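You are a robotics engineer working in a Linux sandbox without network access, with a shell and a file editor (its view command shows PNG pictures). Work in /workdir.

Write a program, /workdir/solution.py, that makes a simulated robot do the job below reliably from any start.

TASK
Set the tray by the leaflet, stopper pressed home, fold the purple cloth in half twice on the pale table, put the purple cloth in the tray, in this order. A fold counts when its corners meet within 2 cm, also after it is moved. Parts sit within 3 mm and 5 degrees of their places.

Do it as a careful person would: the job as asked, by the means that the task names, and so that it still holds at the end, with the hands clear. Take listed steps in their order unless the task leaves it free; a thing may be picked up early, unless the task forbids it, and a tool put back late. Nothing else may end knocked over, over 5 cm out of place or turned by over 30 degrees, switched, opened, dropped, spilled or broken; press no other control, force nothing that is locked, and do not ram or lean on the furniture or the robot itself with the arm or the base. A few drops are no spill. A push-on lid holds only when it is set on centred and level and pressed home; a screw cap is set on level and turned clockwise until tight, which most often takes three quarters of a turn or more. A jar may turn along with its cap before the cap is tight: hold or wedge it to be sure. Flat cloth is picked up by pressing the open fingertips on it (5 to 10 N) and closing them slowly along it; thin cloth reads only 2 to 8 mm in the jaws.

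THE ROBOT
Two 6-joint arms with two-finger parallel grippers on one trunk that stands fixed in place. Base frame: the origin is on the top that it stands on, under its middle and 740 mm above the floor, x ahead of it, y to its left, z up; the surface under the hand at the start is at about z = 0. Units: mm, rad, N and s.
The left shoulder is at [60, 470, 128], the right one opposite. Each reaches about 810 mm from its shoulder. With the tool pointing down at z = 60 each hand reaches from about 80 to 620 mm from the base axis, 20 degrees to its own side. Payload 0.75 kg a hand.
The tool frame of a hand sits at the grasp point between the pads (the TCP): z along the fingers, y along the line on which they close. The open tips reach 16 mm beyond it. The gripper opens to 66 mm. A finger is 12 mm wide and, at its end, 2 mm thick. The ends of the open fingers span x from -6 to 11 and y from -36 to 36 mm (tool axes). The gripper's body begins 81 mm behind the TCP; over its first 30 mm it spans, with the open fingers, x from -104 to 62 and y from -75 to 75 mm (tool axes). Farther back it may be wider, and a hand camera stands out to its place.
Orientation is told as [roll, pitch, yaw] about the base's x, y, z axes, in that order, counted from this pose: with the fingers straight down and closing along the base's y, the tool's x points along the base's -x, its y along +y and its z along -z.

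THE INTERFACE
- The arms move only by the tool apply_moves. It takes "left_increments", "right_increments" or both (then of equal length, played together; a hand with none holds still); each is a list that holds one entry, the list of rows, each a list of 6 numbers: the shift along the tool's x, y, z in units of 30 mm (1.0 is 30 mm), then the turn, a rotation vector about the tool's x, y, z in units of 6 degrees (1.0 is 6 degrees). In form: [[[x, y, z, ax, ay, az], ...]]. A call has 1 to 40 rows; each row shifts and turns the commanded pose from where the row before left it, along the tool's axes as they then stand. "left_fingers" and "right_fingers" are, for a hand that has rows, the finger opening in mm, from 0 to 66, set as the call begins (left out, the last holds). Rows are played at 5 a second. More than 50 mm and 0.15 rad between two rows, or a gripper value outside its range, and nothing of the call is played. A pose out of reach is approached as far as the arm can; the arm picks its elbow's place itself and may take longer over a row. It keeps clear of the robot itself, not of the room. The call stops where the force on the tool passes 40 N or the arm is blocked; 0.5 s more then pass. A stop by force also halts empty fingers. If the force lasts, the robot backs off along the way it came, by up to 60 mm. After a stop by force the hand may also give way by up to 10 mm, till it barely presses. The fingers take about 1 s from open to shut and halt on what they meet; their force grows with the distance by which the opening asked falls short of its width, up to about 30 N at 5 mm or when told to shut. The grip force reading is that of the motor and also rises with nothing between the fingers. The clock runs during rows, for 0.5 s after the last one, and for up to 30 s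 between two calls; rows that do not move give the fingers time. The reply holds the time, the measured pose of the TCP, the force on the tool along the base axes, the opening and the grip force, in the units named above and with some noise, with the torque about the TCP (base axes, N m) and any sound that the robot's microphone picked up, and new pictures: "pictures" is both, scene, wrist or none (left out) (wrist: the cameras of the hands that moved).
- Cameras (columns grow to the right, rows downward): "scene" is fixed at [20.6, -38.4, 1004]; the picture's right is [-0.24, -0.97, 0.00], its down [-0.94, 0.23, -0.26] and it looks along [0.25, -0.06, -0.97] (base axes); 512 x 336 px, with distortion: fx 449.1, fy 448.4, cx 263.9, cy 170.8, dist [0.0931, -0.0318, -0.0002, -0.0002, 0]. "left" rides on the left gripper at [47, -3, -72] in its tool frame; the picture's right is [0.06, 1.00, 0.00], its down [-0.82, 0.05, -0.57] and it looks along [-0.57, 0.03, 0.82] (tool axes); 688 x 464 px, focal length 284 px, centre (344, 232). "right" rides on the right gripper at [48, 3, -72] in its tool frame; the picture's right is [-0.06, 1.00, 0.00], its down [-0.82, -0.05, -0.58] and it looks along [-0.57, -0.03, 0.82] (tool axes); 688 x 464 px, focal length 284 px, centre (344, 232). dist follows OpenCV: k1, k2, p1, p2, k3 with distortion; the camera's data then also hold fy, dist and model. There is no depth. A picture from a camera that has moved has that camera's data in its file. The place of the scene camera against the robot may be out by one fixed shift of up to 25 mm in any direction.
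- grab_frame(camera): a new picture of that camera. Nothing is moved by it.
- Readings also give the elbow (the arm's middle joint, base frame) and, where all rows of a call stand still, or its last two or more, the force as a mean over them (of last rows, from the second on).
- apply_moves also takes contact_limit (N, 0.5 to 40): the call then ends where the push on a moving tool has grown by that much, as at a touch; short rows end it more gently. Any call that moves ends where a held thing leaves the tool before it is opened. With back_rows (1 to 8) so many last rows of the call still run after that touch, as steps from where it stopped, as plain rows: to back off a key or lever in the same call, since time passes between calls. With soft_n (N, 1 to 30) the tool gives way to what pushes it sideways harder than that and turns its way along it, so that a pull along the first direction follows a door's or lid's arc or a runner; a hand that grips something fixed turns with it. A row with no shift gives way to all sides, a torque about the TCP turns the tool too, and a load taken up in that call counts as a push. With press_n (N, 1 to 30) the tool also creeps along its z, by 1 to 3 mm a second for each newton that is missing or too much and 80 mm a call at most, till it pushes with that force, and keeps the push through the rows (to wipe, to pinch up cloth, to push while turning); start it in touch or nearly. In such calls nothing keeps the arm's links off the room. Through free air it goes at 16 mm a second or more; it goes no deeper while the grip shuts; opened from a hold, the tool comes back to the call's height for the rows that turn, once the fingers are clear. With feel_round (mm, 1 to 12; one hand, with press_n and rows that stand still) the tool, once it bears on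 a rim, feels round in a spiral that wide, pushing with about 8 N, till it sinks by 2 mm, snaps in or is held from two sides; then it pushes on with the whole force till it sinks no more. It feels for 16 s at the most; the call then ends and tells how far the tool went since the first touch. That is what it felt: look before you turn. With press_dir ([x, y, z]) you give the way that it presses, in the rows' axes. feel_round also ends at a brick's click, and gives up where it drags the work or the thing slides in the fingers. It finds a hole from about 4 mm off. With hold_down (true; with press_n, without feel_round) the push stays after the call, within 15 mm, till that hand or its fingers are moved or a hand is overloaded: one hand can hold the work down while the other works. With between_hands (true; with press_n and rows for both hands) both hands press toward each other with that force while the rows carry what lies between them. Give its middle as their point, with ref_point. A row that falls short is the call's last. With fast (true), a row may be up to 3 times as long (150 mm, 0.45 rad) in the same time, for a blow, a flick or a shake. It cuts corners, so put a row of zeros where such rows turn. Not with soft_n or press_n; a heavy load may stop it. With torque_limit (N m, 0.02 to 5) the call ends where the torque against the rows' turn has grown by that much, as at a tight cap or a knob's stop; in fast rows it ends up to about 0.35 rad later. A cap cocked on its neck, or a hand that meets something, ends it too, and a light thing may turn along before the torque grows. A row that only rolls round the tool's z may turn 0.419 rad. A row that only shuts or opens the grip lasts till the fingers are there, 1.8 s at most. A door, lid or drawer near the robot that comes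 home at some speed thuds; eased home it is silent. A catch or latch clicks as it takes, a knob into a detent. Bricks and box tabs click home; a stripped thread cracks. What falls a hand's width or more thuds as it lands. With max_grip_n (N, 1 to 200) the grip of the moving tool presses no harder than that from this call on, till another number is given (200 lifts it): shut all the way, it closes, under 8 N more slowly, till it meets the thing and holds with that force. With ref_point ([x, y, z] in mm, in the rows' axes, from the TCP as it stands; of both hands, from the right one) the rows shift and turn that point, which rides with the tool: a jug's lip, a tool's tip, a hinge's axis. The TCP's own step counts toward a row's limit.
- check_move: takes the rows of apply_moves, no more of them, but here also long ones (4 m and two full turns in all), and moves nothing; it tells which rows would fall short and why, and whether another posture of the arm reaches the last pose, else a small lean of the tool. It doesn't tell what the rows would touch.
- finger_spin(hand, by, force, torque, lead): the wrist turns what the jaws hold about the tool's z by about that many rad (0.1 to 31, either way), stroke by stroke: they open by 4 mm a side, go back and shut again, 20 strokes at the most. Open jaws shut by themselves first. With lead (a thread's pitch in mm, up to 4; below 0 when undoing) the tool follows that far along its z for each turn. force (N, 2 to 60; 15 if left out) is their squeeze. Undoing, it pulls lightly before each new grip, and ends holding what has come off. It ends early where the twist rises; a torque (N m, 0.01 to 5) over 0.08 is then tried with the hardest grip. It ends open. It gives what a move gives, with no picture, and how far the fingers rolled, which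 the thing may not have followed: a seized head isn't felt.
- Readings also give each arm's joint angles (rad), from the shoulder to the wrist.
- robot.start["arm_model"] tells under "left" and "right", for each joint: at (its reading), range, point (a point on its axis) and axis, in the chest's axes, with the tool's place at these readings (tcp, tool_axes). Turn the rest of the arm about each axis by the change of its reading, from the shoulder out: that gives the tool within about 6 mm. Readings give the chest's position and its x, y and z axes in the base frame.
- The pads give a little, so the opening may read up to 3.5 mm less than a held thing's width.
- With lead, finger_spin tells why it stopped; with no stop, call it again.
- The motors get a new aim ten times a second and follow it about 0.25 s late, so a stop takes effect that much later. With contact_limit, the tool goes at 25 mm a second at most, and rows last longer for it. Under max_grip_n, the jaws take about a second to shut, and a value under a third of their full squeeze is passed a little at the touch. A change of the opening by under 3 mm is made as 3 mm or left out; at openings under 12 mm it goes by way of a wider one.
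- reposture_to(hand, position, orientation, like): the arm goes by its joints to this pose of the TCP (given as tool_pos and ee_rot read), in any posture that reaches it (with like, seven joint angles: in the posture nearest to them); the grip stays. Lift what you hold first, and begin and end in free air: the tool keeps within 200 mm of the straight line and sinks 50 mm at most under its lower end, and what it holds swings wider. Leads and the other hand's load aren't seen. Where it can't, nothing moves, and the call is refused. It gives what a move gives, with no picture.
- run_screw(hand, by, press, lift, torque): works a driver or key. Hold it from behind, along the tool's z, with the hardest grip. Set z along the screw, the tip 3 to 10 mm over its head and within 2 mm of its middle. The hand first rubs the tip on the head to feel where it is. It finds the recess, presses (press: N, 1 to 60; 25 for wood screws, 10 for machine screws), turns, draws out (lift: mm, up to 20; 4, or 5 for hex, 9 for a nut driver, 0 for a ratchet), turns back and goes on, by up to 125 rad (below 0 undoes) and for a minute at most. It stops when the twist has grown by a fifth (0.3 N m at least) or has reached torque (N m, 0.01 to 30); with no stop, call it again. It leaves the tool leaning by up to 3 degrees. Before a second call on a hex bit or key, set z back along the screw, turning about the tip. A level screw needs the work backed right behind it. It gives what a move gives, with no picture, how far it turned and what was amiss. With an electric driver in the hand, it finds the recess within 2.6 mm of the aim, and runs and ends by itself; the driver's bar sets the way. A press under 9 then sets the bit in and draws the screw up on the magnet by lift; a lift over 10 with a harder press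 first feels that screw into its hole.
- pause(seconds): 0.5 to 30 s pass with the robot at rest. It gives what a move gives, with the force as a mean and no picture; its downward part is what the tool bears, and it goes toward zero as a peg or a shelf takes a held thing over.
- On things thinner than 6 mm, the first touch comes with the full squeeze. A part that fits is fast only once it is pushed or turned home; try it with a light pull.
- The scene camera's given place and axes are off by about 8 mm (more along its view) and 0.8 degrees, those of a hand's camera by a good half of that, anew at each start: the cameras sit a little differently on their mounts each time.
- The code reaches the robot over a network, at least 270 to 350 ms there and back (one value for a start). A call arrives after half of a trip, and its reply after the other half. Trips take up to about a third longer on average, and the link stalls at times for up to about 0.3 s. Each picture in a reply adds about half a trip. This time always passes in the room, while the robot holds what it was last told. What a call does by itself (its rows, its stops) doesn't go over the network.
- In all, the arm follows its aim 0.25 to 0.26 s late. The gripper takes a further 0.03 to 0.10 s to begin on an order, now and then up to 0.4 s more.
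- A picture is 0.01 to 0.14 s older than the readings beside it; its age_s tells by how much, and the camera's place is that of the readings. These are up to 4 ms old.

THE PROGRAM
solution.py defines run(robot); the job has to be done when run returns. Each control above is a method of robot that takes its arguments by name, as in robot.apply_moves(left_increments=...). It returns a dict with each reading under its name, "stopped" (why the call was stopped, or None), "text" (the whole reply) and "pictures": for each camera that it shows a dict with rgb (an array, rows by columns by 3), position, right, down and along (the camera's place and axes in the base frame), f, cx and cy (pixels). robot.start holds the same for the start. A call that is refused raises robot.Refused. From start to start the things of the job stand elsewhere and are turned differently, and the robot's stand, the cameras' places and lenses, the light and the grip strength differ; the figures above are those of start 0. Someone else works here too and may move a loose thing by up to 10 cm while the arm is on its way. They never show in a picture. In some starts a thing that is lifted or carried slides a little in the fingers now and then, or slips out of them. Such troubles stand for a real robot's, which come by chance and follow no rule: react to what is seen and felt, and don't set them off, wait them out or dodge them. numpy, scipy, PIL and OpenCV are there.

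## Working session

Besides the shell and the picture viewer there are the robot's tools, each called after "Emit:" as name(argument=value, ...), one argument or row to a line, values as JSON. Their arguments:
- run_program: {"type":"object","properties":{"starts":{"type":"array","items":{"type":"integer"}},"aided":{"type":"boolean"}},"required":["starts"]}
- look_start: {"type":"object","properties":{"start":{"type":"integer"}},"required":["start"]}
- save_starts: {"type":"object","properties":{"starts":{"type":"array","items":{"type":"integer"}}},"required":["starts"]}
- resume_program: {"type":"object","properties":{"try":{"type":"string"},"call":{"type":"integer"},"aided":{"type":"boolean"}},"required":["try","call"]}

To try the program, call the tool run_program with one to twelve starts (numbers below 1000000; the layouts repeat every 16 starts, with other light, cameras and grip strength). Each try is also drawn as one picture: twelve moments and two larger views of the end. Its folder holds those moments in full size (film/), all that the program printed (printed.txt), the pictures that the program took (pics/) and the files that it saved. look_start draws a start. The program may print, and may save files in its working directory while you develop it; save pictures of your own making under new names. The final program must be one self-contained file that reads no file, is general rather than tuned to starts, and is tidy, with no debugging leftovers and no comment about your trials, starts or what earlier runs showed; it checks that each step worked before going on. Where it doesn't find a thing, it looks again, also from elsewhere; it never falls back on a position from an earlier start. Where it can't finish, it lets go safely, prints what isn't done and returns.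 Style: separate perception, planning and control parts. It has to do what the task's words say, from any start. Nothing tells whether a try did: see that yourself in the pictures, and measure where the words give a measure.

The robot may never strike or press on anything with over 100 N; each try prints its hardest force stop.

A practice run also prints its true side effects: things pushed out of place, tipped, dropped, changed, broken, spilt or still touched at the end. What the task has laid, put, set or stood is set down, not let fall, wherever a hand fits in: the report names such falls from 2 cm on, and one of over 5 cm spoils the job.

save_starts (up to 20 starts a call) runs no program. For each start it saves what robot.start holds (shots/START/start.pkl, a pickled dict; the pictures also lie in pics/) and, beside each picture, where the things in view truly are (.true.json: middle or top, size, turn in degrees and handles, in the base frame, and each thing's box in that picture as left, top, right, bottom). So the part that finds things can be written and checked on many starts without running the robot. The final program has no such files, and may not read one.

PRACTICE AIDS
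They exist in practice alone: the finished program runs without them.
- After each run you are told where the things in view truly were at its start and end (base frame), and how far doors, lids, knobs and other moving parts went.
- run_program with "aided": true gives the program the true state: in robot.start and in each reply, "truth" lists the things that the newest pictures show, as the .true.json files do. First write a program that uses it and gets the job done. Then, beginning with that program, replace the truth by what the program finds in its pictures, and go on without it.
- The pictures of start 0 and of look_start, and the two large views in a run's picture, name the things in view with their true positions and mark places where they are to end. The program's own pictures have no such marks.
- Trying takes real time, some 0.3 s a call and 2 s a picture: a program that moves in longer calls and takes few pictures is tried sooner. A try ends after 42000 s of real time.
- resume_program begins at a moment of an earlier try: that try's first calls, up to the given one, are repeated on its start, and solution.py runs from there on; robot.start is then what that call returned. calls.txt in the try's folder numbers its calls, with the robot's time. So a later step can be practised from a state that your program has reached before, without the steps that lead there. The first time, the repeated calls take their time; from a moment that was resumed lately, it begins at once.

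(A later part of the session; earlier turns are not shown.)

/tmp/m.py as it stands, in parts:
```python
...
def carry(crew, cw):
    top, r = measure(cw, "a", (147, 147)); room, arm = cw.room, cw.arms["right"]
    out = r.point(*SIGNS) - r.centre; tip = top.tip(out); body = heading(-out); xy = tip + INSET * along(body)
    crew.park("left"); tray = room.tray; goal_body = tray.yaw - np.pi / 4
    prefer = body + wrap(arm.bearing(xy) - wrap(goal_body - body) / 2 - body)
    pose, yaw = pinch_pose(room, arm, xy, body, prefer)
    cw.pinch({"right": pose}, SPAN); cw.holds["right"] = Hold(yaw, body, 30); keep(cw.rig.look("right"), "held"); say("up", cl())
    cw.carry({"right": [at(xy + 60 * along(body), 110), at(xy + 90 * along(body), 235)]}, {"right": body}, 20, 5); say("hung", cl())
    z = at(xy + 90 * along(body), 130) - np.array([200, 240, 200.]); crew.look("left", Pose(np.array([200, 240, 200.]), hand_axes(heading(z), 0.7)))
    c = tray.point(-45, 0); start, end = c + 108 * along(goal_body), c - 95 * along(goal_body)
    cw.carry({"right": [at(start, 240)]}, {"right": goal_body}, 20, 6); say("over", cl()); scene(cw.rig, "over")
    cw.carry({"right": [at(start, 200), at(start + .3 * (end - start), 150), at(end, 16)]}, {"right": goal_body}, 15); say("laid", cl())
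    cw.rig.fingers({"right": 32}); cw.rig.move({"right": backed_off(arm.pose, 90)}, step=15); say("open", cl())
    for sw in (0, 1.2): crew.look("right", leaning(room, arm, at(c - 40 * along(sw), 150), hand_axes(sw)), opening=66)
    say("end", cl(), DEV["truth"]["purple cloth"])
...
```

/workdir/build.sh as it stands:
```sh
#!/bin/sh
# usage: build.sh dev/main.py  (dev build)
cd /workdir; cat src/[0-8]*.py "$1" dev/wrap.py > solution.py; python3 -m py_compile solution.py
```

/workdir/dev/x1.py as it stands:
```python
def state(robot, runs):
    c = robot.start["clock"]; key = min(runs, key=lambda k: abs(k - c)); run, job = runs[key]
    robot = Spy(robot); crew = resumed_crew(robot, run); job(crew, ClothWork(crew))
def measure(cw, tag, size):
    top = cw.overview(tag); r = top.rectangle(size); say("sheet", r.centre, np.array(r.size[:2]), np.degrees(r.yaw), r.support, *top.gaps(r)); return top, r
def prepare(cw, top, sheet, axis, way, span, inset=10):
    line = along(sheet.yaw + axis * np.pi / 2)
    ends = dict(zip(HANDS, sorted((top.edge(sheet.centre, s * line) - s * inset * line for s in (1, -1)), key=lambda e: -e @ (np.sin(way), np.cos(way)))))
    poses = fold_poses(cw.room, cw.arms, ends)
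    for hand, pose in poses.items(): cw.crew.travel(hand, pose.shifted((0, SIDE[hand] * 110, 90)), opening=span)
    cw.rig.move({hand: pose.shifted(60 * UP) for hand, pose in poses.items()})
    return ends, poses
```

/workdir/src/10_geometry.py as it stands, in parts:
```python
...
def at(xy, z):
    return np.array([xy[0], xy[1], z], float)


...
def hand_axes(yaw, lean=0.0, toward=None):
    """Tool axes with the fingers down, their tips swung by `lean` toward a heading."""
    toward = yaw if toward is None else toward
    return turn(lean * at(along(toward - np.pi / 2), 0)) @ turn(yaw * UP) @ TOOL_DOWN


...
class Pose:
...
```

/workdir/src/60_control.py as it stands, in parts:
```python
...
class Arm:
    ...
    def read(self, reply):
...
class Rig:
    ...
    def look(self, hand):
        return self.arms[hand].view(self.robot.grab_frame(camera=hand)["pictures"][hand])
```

```bash
cd /workdir && cat src/10_geometry.py src/40_planning.py src/85_dev.py src/86_common.py dev/wrap.py
```

```text
import itertools
from dataclasses import dataclass, field, replace
from functools import cached_property

import cv2
import numpy as np
from scipy import ndimage
from scipy.spatial import cKDTree
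from scipy.spatial.transform import Rotation

HANDS = ("left", "right")
UP = np.array([0.0, 0.0, 1.0])
TOOL_DOWN = np.diag([-1.0, 1.0, -1.0])


class Unfinished(Exception):
    """A step could not be done, even after looking and trying again."""


class Setback(Unfinished):
    """One attempt has failed; another may succeed."""


# =============================================================================
# Geometry and kinematics
# =============================================================================

def unit(v):
    v = np.asarray(v, float)
    return v / np.maximum(np.linalg.norm(v, axis=-1, keepdims=True), 1e-9)


def dist(a, b):
    return float(np.linalg.norm(np.subtract(a, b)))


def at(xy, z):
    return np.array([xy[0], xy[1], z], float)


def heading(v):
    return float(np.arctan2(v[1], v[0]))


def along(angle):
    return np.stack([np.cos(angle), np.sin(angle)], -1)


def angle_between(a, b):
    return float(np.arccos(np.clip(unit(a) @ unit(b), -1, 1)))


def lattice(*axes):
    return np.stack(np.meshgrid(*axes, indexing="ij"), -1).reshape(-1, len(axes))


def at_level(points, z):
    return np.concatenate([points, np.full(np.shape(points)[:-1] + (1,), z)], -1)


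def wrap(angle, period=2 * np.pi):
    return (angle + period / 2) % period - period / 2


def turn(vector):
    return cv2.Rodrigues(np.asarray(vector, float))[0]


def turn_vector(matrix):
    return Rotation.from_matrix(matrix).as_rotvec()


def swing(a, b):
    """The smallest turn that takes direction a to direction b."""
    axis = np.cross(a, b)
    if np.linalg.norm(axis) < 1e-6:
        axis = np.cross(a, [0.6, 0.8, 0.0])
    return turn(unit(axis) * angle_between(a, b))


def skew(v):
    half = np.zeros(v.shape[:-1] + (3, 3))
    half[..., 0, 1], half[..., 0, 2], half[..., 1, 2] = -v[..., 2], v[..., 1], -v[..., 0]
    return half - np.swapaxes(half, -1, -2)


def hand_axes(yaw, lean=0.0, toward=None):
    """Tool axes with the fingers down, their tips swung by `lean` toward a heading."""
    toward = yaw if toward is None else toward
    return turn(lean * at(along(toward - np.pi / 2), 0)) @ turn(yaw * UP) @ TOOL_DOWN


@dataclass
class Pose:
    p: np.ndarray
    R: np.ndarray

    def __matmul__(self, other):
        return Pose(self.p + self.R @ other.p, self.R @ other.R)

    def inverse(self):
        return Pose(-self.R.T @ self.p, self.R.T)

    def apply(self, points):
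        return np.asarray(points, float) @ self.R.T + self.p

    def shifted(self, offset):
        return Pose(self.p + offset, self.R)

    @property
    def yaw(self):
        return heading(self.R[:, 1]) - np.pi / 2


class Chain:
    """Kinematics of one arm, built from the robot's own description of it."""

    JOINTS = [0, 1, 3, 4, 5, 6]

    def __init__(self, model, chest):
        readings = np.array(model["at"])[self.JOINTS]
        axes = unit(np.array(model["axis"])[self.JOINTS])
        points = np.array(model["point"])[self.JOINTS] + chest
        frame, self.axes, self.points = Pose(np.zeros(3), np.eye(3)), [], []
        for reading, axis, point in zip(readings, axes, points):
            self.axes.append(np.round(frame.R @ axis))
            self.points.append(frame.apply(point))
            frame = frame @ self._hinge(axis, point, -reading)
        self.tcp = frame.apply(np.array(model["tcp"]) + chest)
        self.signs = np.sum(self.axes, axis=1)
        self.limits = np.array(model["range"])[self.JOINTS]
        self.shoulder = self.points[1]

    @staticmethod
    def _hinge(axis, point, angle):
        rotation = turn(axis * angle)
        return Pose(point - rotation @ point, rotation)

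    def links(self, q):
        """The tool's pose, and the axis and a point of each joint."""
        frame, axes, points = Pose(np.zeros(3), np.eye(3)), [], []
        for angle, axis, point in zip(q, self.axes, self.points):
            axes.append(frame.R @ axis)
            points.append(frame.apply(point))
            frame = frame @ self._hinge(axis, point, angle)
        return Pose(frame.apply(self.tcp), frame.R), np.array(axes), np.array(points)

    def forward(self, q):
        return self.links(q)[0]

    def inverse(self, pose):
        """Joint angles with the elbow up, or None if the arm is too short."""
        shoulder, elbow, wrist = self.points[1], self.points[2], self.points[4]
        goal = pose.p - pose.R[:, 2] * (self.tcp[2] - wrist[2]) - shoulder
        upper, fore = elbow - shoulder, wrist - elbow
        a, b = np.linalg.norm(upper), np.linalg.norm(fore)
        cosine = (goal @ goal - a * a - b * b) / (2 * a * b)
        if abs(cosine) > 1:
            return None
        bend, kink = np.arccos(cosine), np.arctan2(upper[0], upper[2])
        bearing = heading(goal)
        pitch = (np.arctan2(np.hypot(*goal[:2]), goal[2]) - kink
                 - np.arctan2(b * np.sin(bend), a + b * cosine))
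        rest = (turn(bearing * UP) @ turn([0, pitch + bend + kink, 0])).T @ pose.R
        return self.signs * [bearing, pitch, bend + kink, np.arctan2(rest[1, 2], rest[0, 2]),
                             np.arccos(np.clip(rest[2, 2], -1, 1)),
                             np.arctan2(rest[2, 1], -rest[2, 0])]

    def margin(self, q):
        """How far a posture is from joint limits and singularities, in rad."""
        if q is None:
            return -1.0
        return min((q - self.limits[:, 0]).min(), (self.limits[:, 1] - q).min(),
                   q[2] - 0.36, q[4] - 0.2)


# =============================================================================
# Planning: free space, routes, grasps and placements
# =============================================================================

SIDE = {"left": 1, "right": -1}
OTHER = {"left": "right", "right": "left"}


def box_points(xs, ys, zs, step=25.0):
    return lattice(*[np.linspace(a, b, int(np.ceil((b - a) / step)) + 1) for a, b in (xs, ys, zs)])


HAND_BODY = np.concatenate([box_points((-30, 30), (-75, 75), (-108, -81), 30),
                            box_points((-104, -30), (-23, 23), (-160, -100), 30),
                            box_points((35, 64), (-22, 22), (-110, -68), 30),
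                            box_points((-35, 35), (-35, 35), (-230, -120), 70)])
FINGER = np.array([(x, y, z) for z, xs, thick in ((16, (-3, 9), 2), (6, (-4, 12), 8),
                                                  (-6, (-7, 15), 14), (-19, (-13, 16), 21),
                                                  (-32, (-19, 18), 29), (-55, (-30, 30), 29))
                   for x in xs for y in (0, thick)], float)


def finger_points(opening):
    finger = FINGER + (0, opening / 2, 0)
    return np.concatenate([finger, finger * (1, -1, 1)])


def hand_points(opening):
    return np.concatenate([finger_points(opening), HAND_BODY])


def tips_at(point, axes):
    """The tool pose that puts the finger tips at a point."""
    return Pose(np.asarray(point, float) - axes @ TIPS, axes)


def backed_off(pose, by):
    return pose.shifted(-by * pose.R[:, 2])


@dataclass
class Room:
    """What is known to be on the table."""
    leaflet: Leaflet
    tray: Slab = None
    board: Slab = None
    shirt: Heap = None
    cloth: Heap = None
    parts: dict = field(default_factory=dict)

    def clearance(self, points, but=()):
        """The distance of points from everything that a hand must not push, except the table."""
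        pole = np.hypot(points[..., 0], points[..., 1]) - np.where(points[..., 2] < 110, 48, 28)
        things = [self.leaflet, self.tray, self.board, self.shirt]
        things += [part for shape, part in self.parts.items() if shape not in but]
        return np.min([pole] + [thing.distance(points) for thing in things if thing], axis=0)

    def may_hold(self, points):
        """Whether a part can be at these points."""
        return ((self.leaflet.distance(points) > 5) & (np.hypot(*points.T[:2]) > 58)
                & (self.shirt.distance(points) > -1))

    def level(self, xy):
        """The height of the surface that a part at xy rests on."""
        return max(BOARD_TOP * (self.board.aside(xy) < 0), TRAY_FLOOR * (self.tray.aside(xy) < 0))

    def free_spots(self, xs, ys, but=(), cloth=True):
        """Places on the table with their distance from the nearest thing."""
        spots = lattice(np.arange(*xs, 20.0), np.arange(*ys, 20.0))
        room = self.clearance(at_level(spots, 8), but)
        if cloth and self.cloth:
            room = np.minimum(room, self.cloth.distance(at_level(spots, 8)))
        return spots, room


def pose_merit(room, arm, pose, opening, but, approach=60):
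    """Rates a hand's pose and the straight way into it: 0 is ideal, None is not possible."""
    margin = min(arm.margin(pose), arm.margin(backed_off(pose, approach)))
    if margin < 0.09:
        return None
    fingers, body = pose.apply(finger_points(opening)), pose.apply(HAND_BODY)
    gap = min(room.clearance(fingers, but).min() + 4, fingers[:, 2].min() + 6,
              room.clearance(body, but).min() - 4, body[:, 2].min() - 4)
    if gap < 7:
        return None
    lean, twist = angle_between(pose.R[:, 2], -UP), abs(wrap(pose.yaw - arm.bearing(pose.p)))
    return min(gap - 22, 0) / 15 + 3 * min(margin - 0.25, 0) - lean - lean ** 2 / 2 - 0.08 * twist


@dataclass
class Grasp:
    pose: Pose
    width: float
    merit: float
    in_cloth: bool

    @property
    def opening(self):
        return min(self.width + 20, FULL_OPEN)


# Where each part may be held: height on its axis, reach of the tips beyond that, and a penalty.
HOLDS = {FLASK: [(33, 8, 0.0), (66, 5, 1.0)], STOPPER: [(16.5, 3.5, 0.0)],
         BOWL: [(37, 10, 0.0), (34, 2, 1.0)]}


def grasps(room, arm, part):
    """The ways in which an arm can take a part across its axis, the best first."""
    if abs(part.axis[2]) > 0.7:
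        closings = unit(np.cross(at_level(along(np.radians(np.arange(0, 360, 15))), 0), part.axis))
        leans, upright = (0, -0.2, 0.2, -0.4, 0.4, 0.6), part.axis * np.sign(part.axis[2])
    else:
        closings = unit(np.cross(UP, part.axis)) * [[1], [-1]]
        leans, upright = np.arange(-0.9, 0.91, 0.15), UP
    found = []
    for (height, depth, penalty), y, lean in itertools.product(HOLDS[part.shape], closings, leans):
        z = turn(lean * y) @ -upright
        pose = tips_at(part.point(height) + depth * z, np.c_[np.cross(y, z), y, z])
        grasp = Grasp(pose, 2 * float(part.shape.radius_at(height)), 0.0, False)
        merit = pose_merit(room, arm, pose, grasp.opening, [part.shape])
        if merit is not None:
            gap = room.cloth.distance(pose.apply(finger_points(grasp.opening))).min()
            nearness = ramp(gap, 15, 0) * (1 + max(65 - pose.p[2], 0) / 12)
            grasp.merit, grasp.in_cloth = merit - penalty - nearness, gap < 4
            found.append(grasp)
    return sorted(found, key=lambda grasp: -grasp.merit)


def holding_pose(held, target, axes):
    """The tool pose nearest to `axes` that brings a held part (in tool axes) to a target."""
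    axes = swing(axes @ held.axis, target.axis) @ axes
    return Pose(target.foot - axes @ held.foot, axes)


def placement(room, arm, held, target, opening):
    """The best tool pose for setting a held part down at a target, and its merit."""
    best, best_merit, but = None, -np.inf, [held.shape, SEATS[held.shape]]
    first = holding_pose(held, target, TOOL_DOWN).R
    for spin in np.radians(np.arange(0, 360, 15)):
        pose = holding_pose(held, target, turn(spin * target.axis) @ first)
        merit = pose_merit(room, arm, pose, opening, but) if abs(pose.R[2, 1]) < 0.3 else None
        if merit is not None and merit > best_merit and arm.margin(pose.shifted(90 * UP)) > 0.06:
            best, best_merit = pose, merit
    return best, best_merit


def relay_spots(room, arms, shape):
    """A few free places on the table that both arms reach, the best first."""
    spots, gaps = room.free_spots((130, 460), (-140, 101), [shape])
    far = np.max([np.linalg.norm(spots - arm.chain.shoulder[:2], axis=1) for arm in arms.values()], 0)
    chosen = []
    for k in np.argsort(0.7 * np.maximum(far - 520, 0) - np.minimum(gaps, 105)):
        if gaps[k] > shape.radius + 15 and all(dist(spots[k], other) > 55 for other in chosen):
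            chosen.append(spots[k])
    return chosen[:3]


@dataclass
class Move:
    hand: str
    grasp: Grasp
    target: Part
    merit: float


def best_move(room, arms, part, targets, hands=HANDS, steepest=np.pi):
    """The best way to take a part and set it down at one of the targets, or None."""
    choices = [(hand, grasp) for hand in hands for grasp in grasps(room, arms[hand], part)
               if angle_between(grasp.pose.R[:, 2], -part.axis) < steepest]
    choices.sort(key=lambda choice: -choice[1].merit)
    best = None
    for (hand, grasp), target in itertools.product(choices[:110], targets):
        if best and grasp.merit < best.merit + 0.3:
            break
        pose, merit = placement(room, arms[hand], part.moved(grasp.pose.inverse()), target,
                                grasp.opening)
        if pose and (not best or grasp.merit + merit > best.merit + 0.15):
            best = Move(hand, grasp, target, grasp.merit + merit)
    return best


def plan_move(room, arms, part, home):
    """The next move that brings a part nearer to its home, or None.

    Only the right arm reaches the tray. A part that it cannot take from above is first stood up
    between the arms; failing that, it is laid there in a way that lets it be stood up.
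    """
    spots = relay_spots(room, arms, part.shape)
    standing = [Part.resting(part.shape, spot, 0) for spot in spots]
    direct = best_move(room, arms, part, [home], ["right"], 0.45)
    relay = best_move(room, arms, part, standing)
    if direct and (not relay or direct.grasp.merit > relay.grasp.merit - 1.0):
        return direct
    if relay:
        return relay
    lying = [Part.resting(part.shape, spot, 0, at(along(angle), 0))
             for spot in spots[:2] for angle in np.radians([-130, -90, -50, 50, 90, 130])]
    sequels = [best_move(room, arms, target, standing[:1]) for target in lying]
    order = sorted((-sequel.merit, k) for k, sequel in enumerate(sequels) if sequel)
    return next(filter(None, (best_move(room, arms, part, [lying[k]]) for _, k in order)), None)


def between(arm, a, b, share):
    """A pose on the straight line from a to b, and the angle between the two.

    The hand turns the way round that its wrist allows.
    """
    roll = 0.0
    qa, qb = arm.joints_for(a), arm.joints_for(b)
    if qa is not None and qb is not None:
        roll = (qb - qa)[5] * arm.chain.signs[5] - (qb - qa)[0] * arm.chain.signs[0]
    tilt = turn_vector(b.R @ turn(-roll * UP) @ a.R.T)
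    pose = Pose(a.p + share * (b.p - a.p), turn(share * tilt) @ a.R @ turn(share * roll * UP))
    return pose, abs(roll) + np.linalg.norm(tilt)


def raised(arm, pose, level):
    """The pose lifted to a level, and drawn toward the shoulder if the arm is too short for that."""
    inward = -at(along(arm.bearing(pose.p)), 0)
    lifted = [pose.shifted(max(level - pose.p[2], 0) * UP + pull * inward) for pull in range(0, 120, 15)]
    return next((pose for pose in lifted if arm.margin(pose) > 0.05), pose)


def sweep(arm, a, b):
    """Poses from a to b that lie on a straight line in the joint angles."""
    qa, qb = arm.joints_for(a) + arm.offsets, arm.joints_for(b) + arm.offsets
    count = int(max(dist(a.p, b.p) / 32, np.abs(qb - qa).sum() / 0.2, between(arm, a, b, 1)[1] / 0.11))
    return [arm.chain.forward(q) for q in np.linspace(qa, qb, count + 2)[1:]]


def route(room, arm, goal, points, but=()):
    """A path up, across and down to a goal: the lowest that keeps points of the tool clear."""
    if arm.margin(goal) < 0.02:
        raise Setback(f"the {arm.name} hand cannot reach {np.round(goal.p)}")
    start, best, best_gap = arm.pose, None, -np.inf
    for level in (0, 60, 90, 120, 150, 180, 210):
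        above = raised(arm, start, level)
        across = [above] + sweep(arm, above, raised(arm, goal, level))
        swept = np.array([pose.apply(points) for pose in across])
        soft = room.cloth.distance(swept) if room.cloth else swept[..., 2] - 45
        gap = min(room.clearance(swept, but).min(), swept[..., 2].min(), soft.min())
        if gap > best_gap + 1:
            best, best_gap = across, gap
        if gap > 15:
            break
    return best[dist(best[0].p, start.p) < 1:] + [goal] * (dist(best[-1].p, goal.p) > 1)


import pickle, os, time, sys
DEV = dict(n=0, views=[], log=[])
def keep(view, tag=""):
    DEV["n"] += 1
    name = f"d{DEV['n']:03d}_{tag}_{view.hand}"
    cv2.imwrite(name + ".png", view.rgb[:, :, ::-1])
    d = {k: getattr(view, k) for k in ("hand", "f", "centre", "q", "opening")}; d["camera"] = (view.camera.p, view.camera.R); d["tool"] = (view.tool.p, view.tool.R)
    d["name"] = name; d["truth"] = DEV.get("truth"); d["clock"] = DEV.get("clock")
    DEV["views"].append(d)
    pickle.dump(DEV["views"], open("views.pkl", "wb"))
    return view
class Spy:
    def __init__(s, robot): s.r = robot; s.start = robot.start; s.Refused = robot.Refused; s.note(robot.start); s.n = 0
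    def note(s, r):
        if r.get("truth"): DEV["truth"] = {**(DEV.get("truth") or {}), **{t["name"]: t for t in r["truth"]}}
        if "clock" in r: DEV["clock"] = r["clock"]
    def __getattr__(s, k):
        f = getattr(s.r, k)
        def g(*a, **kw):
            r = f(*a, **kw); s.note(r); DEV["log"].append((k, kw, {a_: b for a_, b in r.items() if a_ not in ("pictures", "text")})); s.n += 1; DEV["calls"] = s.n
            if r.get("stopped") or "out of reach" in r["text"]: say("  [stop]", r.get("stopped"), [l for l in r["text"].split("\n") if "out of reach" in l])
            for l in r["text"].split("\n"):
                if "sound" in l or "heard" in l: say("  [snd]", l)
            return r
        return g
np.set_printoptions(precision=1, suppress=True, linewidth=200)
def fmt(x):
    if isinstance(x, (tuple, list)): return "(" + " ".join(map(fmt, x)) + ")"
    if isinstance(x, (float, np.floating)): return f"{x:.3g}"
    if isinstance(x, np.ndarray): return "[" + " ".join(f"{v:.1f}" if abs(v) < 30 else f"{v:.0f}" for v in x.ravel()) + "]"
    return str(x)
def say(*a):
    open("log.txt", "a").write(f"{DEV.get('calls')} t={DEV.get('clock') or 0:.0f} " + " ".join(map(fmt, a)) + "\n")
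    if DEV.get("echo"): print(" ".join(map(fmt, a)))


def dump(): pickle.dump(DEV["log"], open("log.pkl", "wb"))
def save_cal(rig, name): pickle.dump({h: (a.offsets, a.mount.p, a.mount.R, a.nominal_mount.p, a.nominal_mount.R) for h, a in rig.arms.items()}, open(name, "wb"))
def load_cal(rig, name):
    for h, (o, p, R, p0, R0) in pickle.load(open(name, "rb")).items(): rig.arms[h].offsets, rig.arms[h].mount = o, Pose(p, R)
def scene(rig, tag=""):
    DEV["n"] += 1
    cv2.imwrite(f"d{DEV['n']:03d}_{tag}_scene.png", rig.robot.grab_frame(camera="scene")["pictures"]["scene"]["rgb"][:, :, ::-1])
def corners(): return np.array(DEV["truth"]["purple cloth"]["own_corners"])
def cl():
    t = (DEV.get("truth") or {}).get("purple cloth")
    return t and "cloth " + " ".join("(%d %d %d)" % tuple(c) for c in t['own_corners']) + f" open {t['lies_open']} top {t['top_z']:.0f}"


def resumed(robot, cal):
    real = robot.start
    robot.start = pickle.load(open("/workdir/shots/0/start.pkl", "rb"))
    rig = Rig(robot); load_cal(rig, f"/workdir/runs/{cal}/cal.pkl")
    rig.reply = real if "left_tool_pos" in real else robot.pause(seconds=0.5)
    for a in rig.arms.values(): a.read(rig.reply); a.rebase(None, None); a.goal = a.pose
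    return rig
NAMES = {"flask": "teal flask", "stopper": "cork stopper", "bowl": "dipping bowl"}
def show(p):
    if p is None: return "None"
    t = (DEV.get("truth") or {}).get(NAMES.get(p.shape.name))
    return f"{p.shape.name} {fmt(p.centre)} tilt {np.degrees(p.tilt):.0f} sup {p.support:.2f}" + (f" | err {fmt(p.centre - t['centre'])} {t['tilt']}" if t else "")
def room_state(crew):
    r = crew.room
    return dict(leaflet=(r.leaflet.foot, r.leaflet.slant), tray=(r.tray.size, r.tray.centre, r.tray.yaw), board=(r.board.size, r.board.centre, r.board.yaw), shirt=r.shirt.tree.data, parts={s.name: (p.centre, p.axis, p.support) for s, p in r.parts.items()})
def resumed_crew(robot, run):
    crew = Crew.__new__(Crew); crew.rig = resumed(robot, run); crew.arms = crew.rig.arms; d = pickle.load(open(f"/workdir/runs/{run}/room.pkl", "rb"))
    shirt = Heap.__new__(Heap); shirt.tree = cKDTree(d["shirt"])
    crew.room = Room(Leaflet(*d["leaflet"]), Slab(*d["tray"]), Slab(*d["board"]), shirt, None, {s: Part(s, *d["parts"][s.name]) for s in [*SEATS, *RINGS]})
    return crew
def show_top(top, tag="top", marks=(), box=(40, 560, -420, 330)):
    im = top.rgb[:, :, ::-1].copy()
    for p in (top.outline - top.CORNER).astype(int): im[p[0], p[1]] = (0, 255, 255)
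    x0, x1, y0, y1 = box
    im = np.ascontiguousarray(im[x0:x1, int(y0 - top.CORNER[1]):int(y1 - top.CORNER[1])][::-1, ::-1])
    px = lambda c: (int(y1 - 1 - c[1]), int(x1 - 1 - c[0]))
    if DEV.get("truth") and "purple cloth" in DEV["truth"]:
        for k, c in enumerate(corners()):
            cv2.circle(im, px(c), 2, (0, 255, 0), -1); cv2.putText(im, f"{k}", px(c + [3, -3, 0]), 0, .45, (0, 255, 0), 1)
    for m in marks: cv2.drawMarker(im, px(m), (0, 0, 255), cv2.MARKER_TILTED_CROSS, 8)
    for x in range(100, 600, 100): cv2.putText(im, str(x), (0, x1 - x + 4), 0, .35, (0, 255, 255), 1)
    for y in range(-400, 400, 100): cv2.putText(im, str(y), (y1 - y - 12, 10), 0, .35, (0, 255, 255), 1)
    DEV["n"] += 1; cv2.imwrite(f"d{DEV['n']:03d}_{tag}.png", im)

_run = run
def run(robot):
    import traceback
    try: _run(robot)
    except Exception as e:
        open("trace.txt", "w").write(traceback.format_exc()); print("EXC", repr(e), [f.name + ":" + str(f.lineno) for f in traceback.extract_tb(e.__traceback__)][2:])
```

```bash
cd /workdir && cat src/70_tray_work.py dev/dryc.py dev/dx.py dev/dc1.py dev/tl.py
```

```text
# =============================================================================
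# Control: setting the tray
# =============================================================================

SURE = 0.42         # support from which a fit is believed


class TrayWork:
    """Puts flask, stopper and bowl in their places, as the leaflet shows them."""

    def __init__(self, crew, views):
        self.crew, self.rig, self.arms, self.room = crew, crew.rig, crew.arms, crew.room
        self.placed = set()         # the parts that a close look has shown in their seats
        self.misses = []            # the places where a close look did not show the part
        self.stopper_tight = False
        self.cloth_moves = 0
        self.note_parts(views)

    # ---- finding -------------------------------------------------------------

    def note_part(self, views, shape):
        """Records where the views show a part; if they do not show it, it is forgotten."""
        ghosts = [place for place in self.misses if self.missed(place) > 1]
        part = find_part(views, shape, self.room, ghosts)
        if SEATS[shape] in RINGS or SEATS[shape] in self.placed:
            at_home = refit_upright(nearest_views(views, self.home(shape).centre), self.home(shape), 6)
            if at_home.support > max(SURE, part.support - 0.12 if part else 0):
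                part = at_home
        self.room.parts.pop(shape, None)
        if part and part.support > 0.2:
            self.room.parts[shape] = part
        say("found", show(part))  #D

    def note_parts(self, views):
        for shape in SEATS:
            if shape in self.placed:
                self.room.parts[shape] = self.home(shape)
            else:
                self.note_part(views, shape)

    def look_again(self):
        """Surveys the table, and from more places if that does not show every part well."""
        for thorough in (False, True):
            self.note_parts(self.crew.survey(thorough))
            if all(shape in self.placed or shape in self.room.parts and self.room.parts[shape].support > 0.5
                   for shape in SEATS):
                return

    def missed(self, place):
        return sum(dist(place, miss) < 25 for miss in self.misses)

    def home(self, shape):
        seat = self.room.parts[SEATS[shape]]
        foot = seat.top - 10 * UP if shape is STOPPER else seat.foot
        return Part(shape, foot + shape.height / 2 * UP)

    def is_seated(self, part):
        """Whether a part is seen upright in its seat."""
        if part.support < SURE or SEATS[part.shape] not in self.room.parts:
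            return False
        off = part.centre - self.home(part.shape).centre
        aside, above, tilt = (5.0, 9.0, 0.25) if part.shape is STOPPER else (4.0, 6.0, 0.08)
        return np.hypot(*off[:2]) < aside and off[2] < above and part.tilt < tilt

    def note_close(self, part):
        """Records a part as a close look shows it."""
        self.room.parts[part.shape] = part
        self.placed.discard(part.shape)
        if self.is_seated(part):
            self.placed.add(part.shape)

    # ---- taking and putting --------------------------------------------------

    def holds(self, hand, grasp):
        return abs(self.arms[hand].opening + 1.5 - grasp.width) < 4.5

    def keep_holding(self, hand, grasp):
        if not self.holds(hand, grasp):
            raise Setback("a part has slipped out of the fingers")

    def take(self, hand, part, grasp):
        """Grips and lifts a part. Returns it in tool axes, or None after noting where it is now."""
        arm, shape = self.arms[hand], part.shape
        self.crew.park(OTHER[hand])
        views = self.crew.inspect(hand, grasp.pose, opening=FULL_OPEN)
        seen = refit(views, part)
        if seen.support < 0.62:
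            other = fit_any_way(views, shape, part.centre[:2], self.room.level(part.centre[:2]))
            seen = other if other.support > seen.support + 0.04 else seen
        say("seen", hand, show(seen), "last", refit(views[-1:], seen, 2).support)  #D
        if min(seen.support, refit(views[-1:], seen, 2).support) < SURE:
            self.misses.append(part.centre)
            self.look_again()
            return None
        self.note_close(seen)
        if angle_between(seen.axis, part.axis) > 0.2 or shape in self.placed:
            return None
        pose = holding_pose(part.moved(grasp.pose.inverse()), seen, grasp.pose.R)
        near = backed_off(pose, min(shape.height / 2 + 18, 45))
        self.rig.move({hand: near}, fingers={hand: grasp.opening}, rest=2)
        self.rig.settle({hand: near}, 1.0, 3)
        self.rig.move({hand: pose}, step=8)
        self.rig.settle({hand: pose}, 0.9, 2)
        if dist(arm.pose.p, pose.p) < 4:
            held = seen.moved(arm.pose.inverse())
            self.rig.fingers({hand: 0})
            say("gripped", arm.pose.p - pose.p, arm.opening, arm.grip)  #D
            if self.holds(hand, grasp):
                self.rig.move({hand: arm.pose.shifted(25 * UP)}, step=10, pictures="wrist")
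            if self.holds(hand, grasp):
                return self.see_held(hand, Part(shape, held.centre * (1, 0, 1),
                                                unit(held.axis * (1, 0, 1))))
        say("take failed", arm.pose.p - pose.p, arm.opening)  #D
        self.let_go(hand, grasp)
        self.check(hand, shape)
        return None

    def see_held(self, hand, held):
        """How a part sits in the fingers by now, from the picture of the last move."""
        seen = held_part(self.rig.picture(hand), held)
        keep(self.rig.picture(hand), "held"); say("held", seen.centre - held.centre, np.degrees(seen.axis - held.axis), seen.support)  #D
        return seen if seen.support > 0.3 else held

    def let_go(self, hand, grasp):
        arm = self.arms[hand]
        self.rig.fingers({hand: min(arm.opening + 8, grasp.opening)}, rows=2)
        self.rig.fingers({hand: grasp.opening}, rows=1)
        self.rig.move({hand: backed_off(arm.pose, 55)}, step=15)

    def lower(self, hand, held, grasp, target, exactly):
        """Sets a held part down from just above a target until it bears.

        Returns the part in tool axes and how far above the target it has stopped.
        """
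        arm = self.arms[hand]
        for _ in range(3):
            self.keep_holding(hand, grasp)
            self.rig.move({hand: holding_pose(held, target, arm.pose.R).shifted(15 * UP)},
                          step=15, pictures="wrist")
            self.keep_holding(hand, grasp)
            before, held = held, self.see_held(hand, held)
            if dist(before.foot, held.foot) < 3:
                break
        pose = holding_pose(held, target, arm.pose.R)
        for height, tolerance in ((13, 0.6), (6, 1.5))[not exactly:]:
            self.rig.move({hand: pose.shifted(height * UP)}, step=4)
            self.rig.settle({hand: pose.shifted(height * UP)}, tolerance)
        height = self.crew.press_down(hand, pose, 1.8)
        say("lowered", arm.pose.p - pose.p, arm.force, arm.opening)  #D
        return held, height

    def put_home(self, hand, held, grasp):
        """Tries to set a held part into its seat. Returns the part in tool axes, and the outcome."""
        arm, shape, kind = self.arms[hand], held.shape, SEATS[held.shape]
        for _ in range(3):
            pose = placement(self.room, arm, held, self.home(shape), grasp.opening)[0]
            if pose is None or angle_between(pose.R[:, 2], -UP) > 0.7:
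                break
            seat = refit_upright(self.crew.inspect(hand, pose, held=held), self.room.parts[kind], 14)
            say("seat", show(seat), seat.centre - self.room.parts[kind].centre)  #D
            self.keep_holding(hand, grasp)
            if seat.support < 0.56:
                self.placed.discard(kind)
                break
            self.room.parts[kind] = seat
            held, height = self.lower(hand, held, grasp, self.home(shape), True)
            if height < (7 if shape is STOPPER else 4) or self.snapped():
                return held, True
            self.rig.move({hand: arm.pose.shifted(15 * UP)}, step=8)
        return held, False

    def put_down(self, hand, held, grasp, targets):
        """Sets a held part on the table at the first target that the arm can reach."""
        arm = self.arms[hand]
        for target in targets:
            pose = placement(self.room, arm, held, target, grasp.opening)[0]
            if pose:
                self.crew.travel(hand, pose.shifted(25 * UP), held)
                return self.lower(hand, held, grasp, target, False)[0]
        raise Setback(f"there is no room to put the {held.shape.name} down")

    def check(self, hand, shape):
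        """Looks at a part from where the hand has drawn back to, and from one side."""
        arm = self.arms[hand]
        self.rig.fingers({hand: FULL_OPEN}, rows=2, pictures="wrist")
        views = [self.rig.picture(hand)]
        keep(views[0], "check")  #D
        stands = [Pose(arm.pose.apply((-20, aside, -15)), arm.pose.R) for aside in (50, -50)]
        views += [self.crew.look(hand, stand) for stand in stands if arm.margin(stand) > 0.05][:2]
        seen = refit(views, self.room.parts[shape])
        say("check", show(seen), seen.centre - self.home(shape).centre)  #D
        self.note_close(seen)
        if seen.support < SURE:
            self.look_again()

    def snapped(self):
        """Whether the stopper has been heard to snap in since it was last taken."""
        self.stopper_tight |= any("snap" in sound for sound in self.rig.sounds)
        return self.stopper_tight

    # ---- the steps -----------------------------------------------------------

    def move_part(self, part, move):
        hand, grasp, shape = move.hand, move.grasp, part.shape
        homeward = dist(move.target.centre, self.home(shape).centre) < 1
        held = self.take(hand, part, grasp)
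        if not held:
            return
        if shape is STOPPER:
            self.rig.sounds, self.stopper_tight = [], False
        held, seated = self.put_home(hand, held, grasp) if homeward else (held, False)
        if not seated:
            spots = relay_spots(self.room, self.arms, shape)
            held = self.put_down(hand, held, grasp, [move.target] * (not homeward)
                                 + [Part.resting(shape, spot, 0) for spot in spots])
        self.room.parts[shape] = held.moved(self.arms[hand].pose)
        self.let_go(hand, grasp)
        if homeward and not seated:
            self.look_again()
        else:
            self.check(hand, shape)

    def press_stopper(self):
        """Presses the stopper with the shut finger tips, and feels whether it is home."""
        arm, top = self.arms["right"], self.room.parts[STOPPER].top
        pose = tips_at(top, hand_axes(arm.bearing(top)))
        self.crew.travel("right", pose.shifted(25 * UP), opening=8)
        self.rig.settle({"right": pose.shifted(8 * UP)})
        self.crew.press_down("right", pose, 1.5)
        self.rig.press("right", 26)
        proud = arm.tips[2] - self.home(STOPPER).top[2]
        self.stopper_tight = self.snapped() or proud < 3.2
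        say("pressed", arm.pose.p - pose.p, arm.force, proud, self.stopper_tight)  #D
        self.rig.move({"right": pose.shifted(55 * UP)}, step=10)
        self.check("right", STOPPER)

    def next_part(self):
        """The first part in the leaflet's order that is not yet in its place, or None."""
        return next((shape for shape in SEATS if shape not in self.placed
                     or shape is STOPPER and not self.snapped()), None)

    def under_cloth(self, part, move):
        """Whether the cloth hides a part, lies on it or is in the way of the fingers."""
        if not part:
            return True
        rim = part.centre[:2] + (part.shape.radius + 10) * along(np.linspace(0, 2 * np.pi, 16))
        around = np.mean(self.room.cloth.distance(at_level(rim, 3)) < 2)
        return around > 0.4 or around > 0 and (not move or move.grasp.in_cloth or move.merit < -2
                                               or part.support < 0.55 or self.missed(part.centre))

    def advance(self, shape, move_cloth):
        """Does the next thing that a part needs."""
        if shape in self.placed:
            return self.press_stopper()
        part = self.room.parts.get(shape)
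        move = part and plan_move(self.room, self.arms, part, self.home(shape))
        say("plan", shape.name, move and (move.hand, move.merit, move.grasp.width, move.grasp.in_cloth, move.grasp.pose.yaw, move.grasp.pose.R[:, 2], move.target.centre, move.target.tilt))  #D
        if self.under_cloth(part, move) and self.cloth_moves < 4:
            self.cloth_moves, self.misses = self.cloth_moves + 1, []
            move_cloth(part)
            self.look_again()
        elif move:
            self.move_part(part, move)
        else:
            self.misses += [part.centre] if part else []
            raise Setback(f"the {shape.name} cannot be " + ("taken" if part else "found"))

    def set_tray(self, move_cloth):
        """Works through the leaflet. `move_cloth` takes the cloth off a part."""
        if any(shape not in self.room.parts or self.room.parts[shape].support < 0.3 for shape in SEATS):
            self.look_again()
        for _ in range(30):
            shape = self.next_part()
            if shape is None:
                return
            try:
                self.advance(shape, move_cloth)
            except Setback:
                say("SETBACK", sys.exc_info()[1])  #D
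                self.crew.put_everything_down()
                self.look_again()
        raise Unfinished(f"the {shape.name} is not in its place")

    def confirm(self):
        """Looks closely at all three parts, and strikes off those that are not in their seats."""
        middle = (self.room.parts[SMALL_RING].centre + self.room.parts[LARGE_RING].centre)[:2] / 2
        yaw, arm = self.room.tray.yaw, self.arms["right"]
        stands = [leaning(self.room, arm, at(middle - 75 * along(yaw + swerve), 150), hand_axes(yaw + swerve))
                  for swerve in (0.6, 0.0, -0.6)]
        views = [self.crew.look("right", stand, opening=FULL_OPEN) for stand in stands]
        for shape in SEATS:
            seen = refit_upright(views, self.home(shape), 8)
            say("confirm", show(seen), seen.centre - self.home(shape).centre)  #D
            if seen.support < SURE:
                self.placed.discard(shape)


import sys; __name__ = "x"
exec(open('/workdir/dev/dry.py').read())
def show_top(*a, **k): pass
_TV = TopView
def fake_top(poly):
    t = _TV.__new__(_TV); m = np.zeros(_TV.SIZE, np.uint8); cv2.fillPoly(m, [(np.array(poly) - _TV.CORNER)[:, ::-1].astype(np.int32)], 1)
    t.cloth = m > 0; t.depth = ndimage.distance_transform_edt(t.cloth); t.outline = max(cv2.findContours(m, 0, 1)[0], key=len)[:, 0, ::-1] + _TV.CORNER; return t
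POLY = [None]
def TopView(views, level=0): return fake_top(POLY[0])
DEV["clock"] = 0
def wrapm(name, after):
    f = getattr(ClothWork, name)
    def g(s, *a, **k): r = f(s, *a, **k); after(s, *a, **k); return r
    setattr(ClothWork, name, g)
def a1(s, h): p = s.arms[h].tips[:2]; d = SIDE[h]; POLY[0] = p + np.array([(0, 0), (RNG.choice([70, 30]), -200 * d), (0, -355 * d), (-50, -200 * d)])
def a2(s, half, length, start, end, height, bodies):
    y = s.centre[1]; w = np.sign(end - start)
    POLY[0] = [(end, y + half), (end - 230, y), (end, y - half)] if length < 220 else [(end + 15 * w, y + 142), (end - 275 * w, y + 142), (end - 275 * w, y - 142), (end + 15 * w, y - 142)]
wrapm("stretch_out", a1); wrapm("lay_with_both", a2); RNG = np.random.default_rng(1)
def hands_gap(crew):
    a, b = (crew.arms[h].pose.apply(hand_points(crew.arms[h].opening)) for h in HANDS); return cKDTree(a).query(b)[0].min()
def watch(crew):
    send = crew.rig._send; worst = [999, 999]
    def f(rows, fingers=None, **o):
        n = len(next(iter(rows.values())))
        for k in range(n):
            r = send({h: v[k:k + 1] for h, v in rows.items()}, fingers, **o)
            if k % 2 == 0 or k == n - 1:
                g = hands_gap(crew), min(crew.room.clearance(a.pose.apply(hand_points(a.opening))).min() for a in crew.arms.values())
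                for i in (0, 1):
                    if g[i] < worst[i]: worst[i] = round(g[i]); worst.append((i, [q.name for q in traceback.extract_stack()][3:-2] + [culprit(crew)]))
        return r
    crew.rig._send = f; return worst
def ready(k):
    crew, T = fake_crew(k); w = TrayWork.__new__(TrayWork); w.room = crew.room
    for s in SEATS: crew.room.parts[s] = w.home(s)
    POLY[0] = np.array(T["purple cloth"]["corners"])[:, :2]; crew.park(*HANDS); crew.room.cloth = None; return crew
def each(job):
  for k in eval(sys.argv[1]):
    try:
        crew = ready(k); worst = watch(crew); cw = ClothWork(crew); job(cw)
        print(k, "ok", cw.centre, crew.rig.robot.rows, worst[:2], [[w[1] for w in worst[2:] if w[0] == i][-1] for i in (0, 1) if worst[i] < (22, 10)[i]])
    except Exception as e: print(k, "EXC", repr(e), [f.name + ":" + str(f.lineno) for f in traceback.extract_tb(e.__traceback__)][2:])
def culprit(crew):
    r = crew.room; out = []
    for h, a in crew.arms.items():
        P = a.pose.apply(hand_points(a.opening))
        d = dict(pole=(np.hypot(P[:, 0], P[:, 1]) - np.where(P[:, 2] < 110, 48, 28)).min(), leaf=r.leaflet.distance(P).min(), tray=r.tray.distance(P).min(), board=r.board.distance(P).min() if r.board else 999, shirt=r.shirt.distance(P).min() if r.shirt else 999)
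        k = min(d, key=d.get); out.append((d[k], h, k, a.tips.round()))
    return min(out, key=lambda o: o[0])[1:]
exec(open('/workdir/dev/dryc.py').read())
exec(open('/workdir/dev/x1.py').read()); exec(open('/workdir/dev/x4.py').read())
def scene(*a): pass
DEV["truth"] = {"purple cloth": None}
def job(cw):
    POLY[0] = cw.centre + (60, 10) + np.array([(1, 1), (1, -1), (-1, -1), (-1, 1)]) * 73; carry(cw.crew, cw)
each(job)
exec(open('/workdir/dev/dryc.py').read())
exec(open('/workdir/dev/c3.py').read())
def scene(*a): pass
def a3(s, top, sheet, axis, way, span):
    c = s.centre + (115 - 72 + 20 * axis) * along(way); POLY[0] = c + np.array([(1, 1), (1, -1), (-1, -1), (-1, 1)]) * ((145, 73) if axis == 0 else (73, 73))
wrapm("drape", a3)
each(cloth_job)
import sys,glob,cv2,numpy as np,re
# usage: tl.py run starts tags scale
run,starts,tags=sys.argv[1],sys.argv[2].split(','),sys.argv[3].split(','); sc=float(sys.argv[4]) if len(sys.argv)>4 else .5
rows=[]
for s in starts:
    row=[]
    for t in tags:
        t,_,k=t.partition(':'); f=sorted(glob.glob(f'runs/{run}_start{s}/d*_{t}.png'))
        try: im=cv2.imread(f[int(k or -1)])
        except IndexError: im=np.zeros((520,750,3),np.uint8)
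        if im.shape[:2]==(520,750): im=im[30:490,50:650]
        im=cv2.resize(im,(int(600*sc),int(460*sc)),interpolation=cv2.INTER_AREA); cv2.putText(im,f'{s} {t}',(2,im.shape[0]-5),0,.45,(0,255,0),1); row.append(im)
    rows.append(np.hstack(row))
cv2.imwrite('v/a.png',np.vstack(rows))
```

```bash
cd /workdir && python3 - <<'E'
s=open('dev/x4.py').read()
old=[l for l in s.split('\n') if l.startswith('    z = at(xy + 90')][0]
s=s.replace(old,'''    try: crew.look("left", Pose(np.array([300, 260, 200.]), hand_axes(-1.4, 0.6)))
    except Setback: pass''')
open('dev/x4.py','w').write(s)
E
python3 dev/dx.py "[14]" q && cat dev/x1.py dev/x4.py > /tmp/m.py && ./build.sh /tmp/m.py && echo built
```

```text
14 ok [270.6 -10. ] 271 [108, -7] [['carry', ('right', 'tray', array([ 381., -242.,   16.]))]]
built
```

Emit:
resume_program(
  try="033_start14",
  call=315,
  aided=true,
)

```text
start 14: the program ran to its end; ended at 832 s after 19 calls; force stops 0; side effects: none; picture: runs/036_start14/film.png
truly, at the start (base frame, mm): compress tray middle [312.0, -353.0, 11.0], turned -91.0 degrees; teal flask middle [415.0, 35.0, 36.0], turned -99.0 degrees; dipping bowl middle [291.0, 94.0, 21.0], turned -151.0 degrees; cork stopper middle [314.0, 234.0, 21.0], turned -88.0 degrees; purple cloth middle [311.0, -47.0, 20.0], its own corners [[336.0, -8.0, 2.0], [360.0, -130.0, 1.0], [275.0, -9.0, 20.0], [278.0, 52.0, 1.0]], 25% lying open; pale table top [285.0, -60.0, 0.0], turned -90.0 degrees; tray top [313.0, -308.0, 8.0], turned -91.0 degrees; small board middle [304.0, 233.0, 10.0], turned -88.0 degrees; leaflet middle [558.0, -69.0, 133.0], turned -93.0 degrees; yellow t-shirt middle [273.0, 445.0, 35.0], its own corners (two of the hem,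 then the upper outer ends) [[212.0, 443.0, 2.0], [270.0, 448.0, 1.0], [307.0, 352.0, 1.0], [230.0, 516.0, 1.0]], the middle of its top edge [357.0, 431.0, 2.0], 19% lying open
truly, at the end (base frame, mm): compress tray middle [312.0, -353.0, 11.0], turned -91.0 degrees; teal flask middle [362.0, -456.0, 44.0], turned -145.0 degrees; dipping bowl middle [265.0, -454.0, 29.0], turned -164.0 degrees; cork stopper middle [362.0, -456.0, 81.0], turned 165.0 degrees; purple cloth middle [277.0, -348.0, 24.0], its own corners [[158.0, -275.0, 1.0], [384.0, -241.0, 9.0], [211.0, -341.0, 35.0], [378.0, -355.0, 17.0]], 28% lying open; pale table top [285.0, -60.0, 0.0], turned -90.0 degrees; tray top [313.0, -308.0, 8.0], turned -91.0 degrees; small board middle [304.0, 233.0, 10.0], turned -88.0 degrees; yellow t-shirt middle [273.0, 445.0, 35.0], its own corners (two of the hem, then the upper outer ends) [[212.0, 443.0, 2.0], [270.0, 448.0, 1.0], [307.0, 352.0, 1.0], [230.0, 516.0, 1.0]], the middle of its top edge [357.0, 431.0, 2.0], 19% lying open; leaflet middle [558.0, -69.0, 133.0], turned -93.0 degrees
```

```bash
cd /workdir && cat runs/036_start14/log.txt && ls runs/036_start14 && cat mont.py
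```

```text
2 t=778 overview a 0.261 cloth (252 -70 1) (245 -67 9) (242 -66 4) (245 -62 3) open 0.26 top 14
2 t=778 sheet [319 -3.3] [150 146] -6.72 0.935 [4.6 5.9 5.3 7.2] [2.0 2.4 2.1 1.9]
9 t=797 pinch (right) 66 (([1.2 -0.4 0.6] 8.6)) 4.6 (6.5) (6)
10 t=797 up cloth (247 -56 9) (250 -53 36) (250 -63 17) (252 -60 17) open 0.23 top 42
11 t=802 hung cloth (339 -81 26) (317 -5 272) (327 -2 268) (323 -8 261) open 0.12 top 278
13 t=815 over cloth (218 -279 24) (245 -380 266) (194 -341 32) (377 -349 10) open 0.19 top 271
15 t=821 laid cloth (158 -275 1) (388 -240 42) (213 -339 35) (378 -354 15) open 0.27 top 80
17 t=825 open cloth (158 -275 1) (384 -241 9) (211 -341 35) (378 -355 17) open 0.28 top 72
19 t=832 end cloth (158 -275 1) (384 -241 9) (211 -341 35) (378 -355 17) open 0.28 top 72 {'name': 'purple cloth', 'centre': [277.0, -348.0, 24.0], 'corners': [[158.0, -275.0, 1.0], [214.0, -390.0, 30.0], [362.0, -377.0, 22.0], [384.0, -241.0, 9.0]], 'top_z': 72.0, 'own_corners': [[158.0, -275.0, 1.0], [384.0, -241.0, 9.0], [211.0, -341.0, 35.0], [378.0, -355.0, 17.0]], 'lies_open': 0.28}
calls.txt
d001_a_left.png
d002_a_right.png
d003_a_left.png
d004_a_right.png
d005_Ta.png
d006_held_right.png
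d007_look_left.png
d008_over_scene.png
d009_look_right.png
d010_look_right.png
film
film.png
log.txt
pics
printed.txt
solution.py
views.pkl
import sys,cv2,numpy as np
def mont(ims,cols,scale=1.0,labels=None):
    ims=[cv2.resize(i,None,fx=scale,fy=scale,interpolation=cv2.INTER_CUBIC if scale>1 else cv2.INTER_AREA) if scale!=1 else i.copy() for i in ims]
    h=max(i.shape[0] for i in ims);w=max(i.shape[1] for i in ims)
    rows=(len(ims)+cols-1)//cols
    out=np.zeros((rows*h,cols*w,3),np.uint8)
    for k,i in enumerate(ims):
        if labels: cv2.putText(i,str(labels[k]),(5,20),0,0.6,(0,255,0),2)
        out[(k//cols)*h:(k//cols)*h+i.shape[0],(k%cols)*w:(k%cols)*w+i.shape[1]]=i
    return out
if __name__=='__main__':
    out,cols,scale=sys.argv[1],int(sys.argv[2]),float(sys.argv[3])
    fs=sys.argv[4:]
    cv2.imwrite(out,mont([cv2.imread(f) for f in fs],cols,scale,[f.split('/')[-1][:-4] for f in fs]))
```

View /workdir/runs/036_start14/film.png

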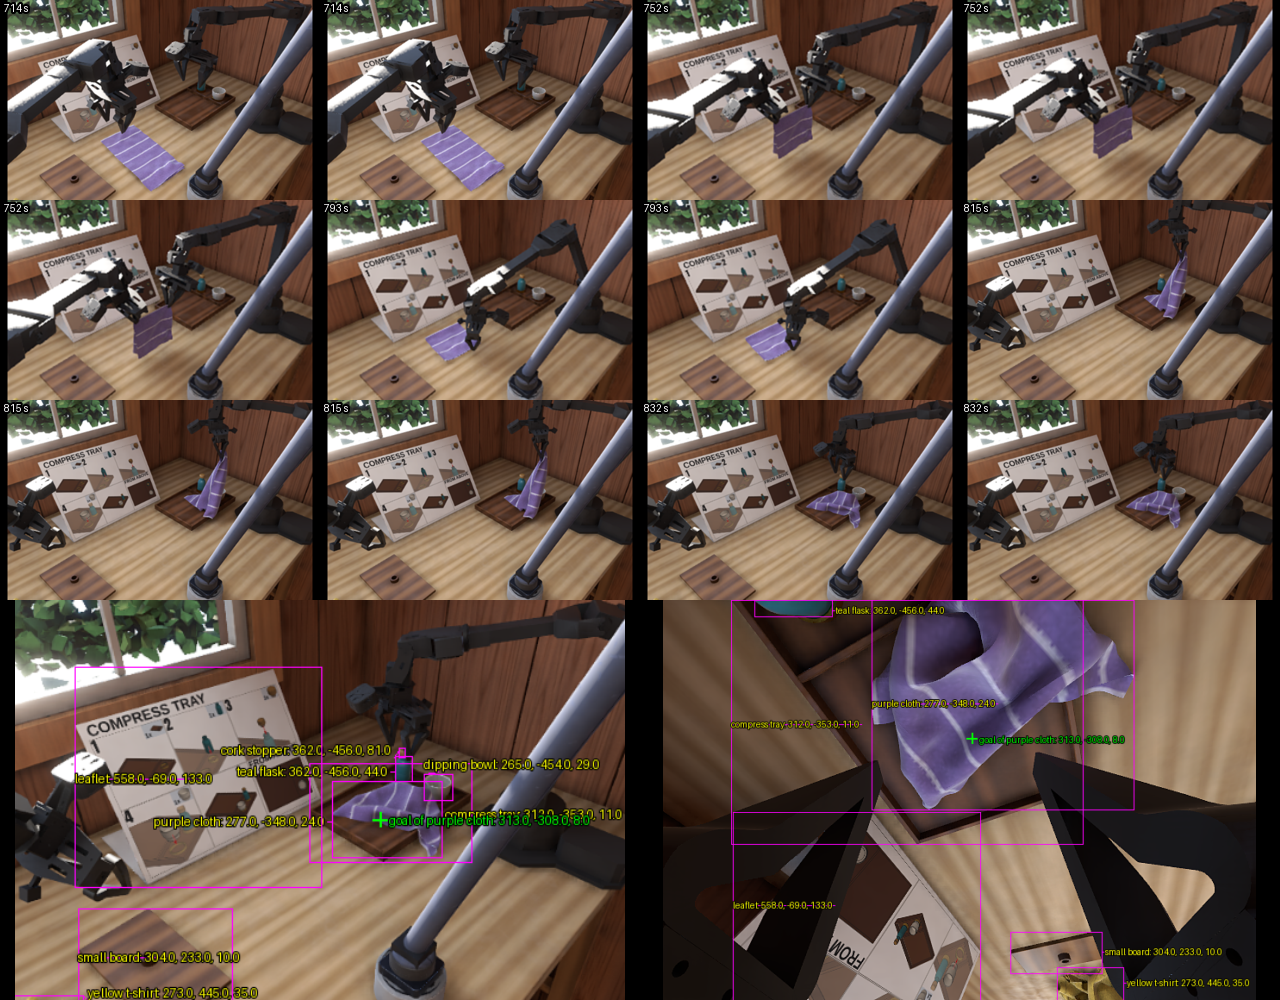

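```bash
cd /workdir && python3 mont.py v/a.png 2 0.9 runs/036_start14/d005_Ta.png runs/036_start14/d006_held_right.png runs/036_start14/d007_look_left.png runs/036_start14/d002_a_right.png; cat runs/036_start14/calls.txt | tail -22
```

```text
313 764.5 s apply_moves
314 771.2 s apply_moves
315 773.5 s apply_moves
316 775.8 s apply_moves
317 778.1 s apply_moves
318 783.0 s apply_moves
319 788.4 s apply_moves
320 789.8 s apply_moves
321 791.0 s apply_moves
322 792.6 s apply_moves
323 795.2 s apply_moves
324 797.2 s apply_moves
325 797.5 s grab_frame
326 802.1 s apply_moves
327 806.9 s apply_moves
328 814.7 s apply_moves
329 815.0 s grab_frame
330 820.8 s apply_moves
331 822.6 s apply_moves
332 824.8 s apply_moves
333 827.8 s apply_moves
334 831.6 s apply_moves
```

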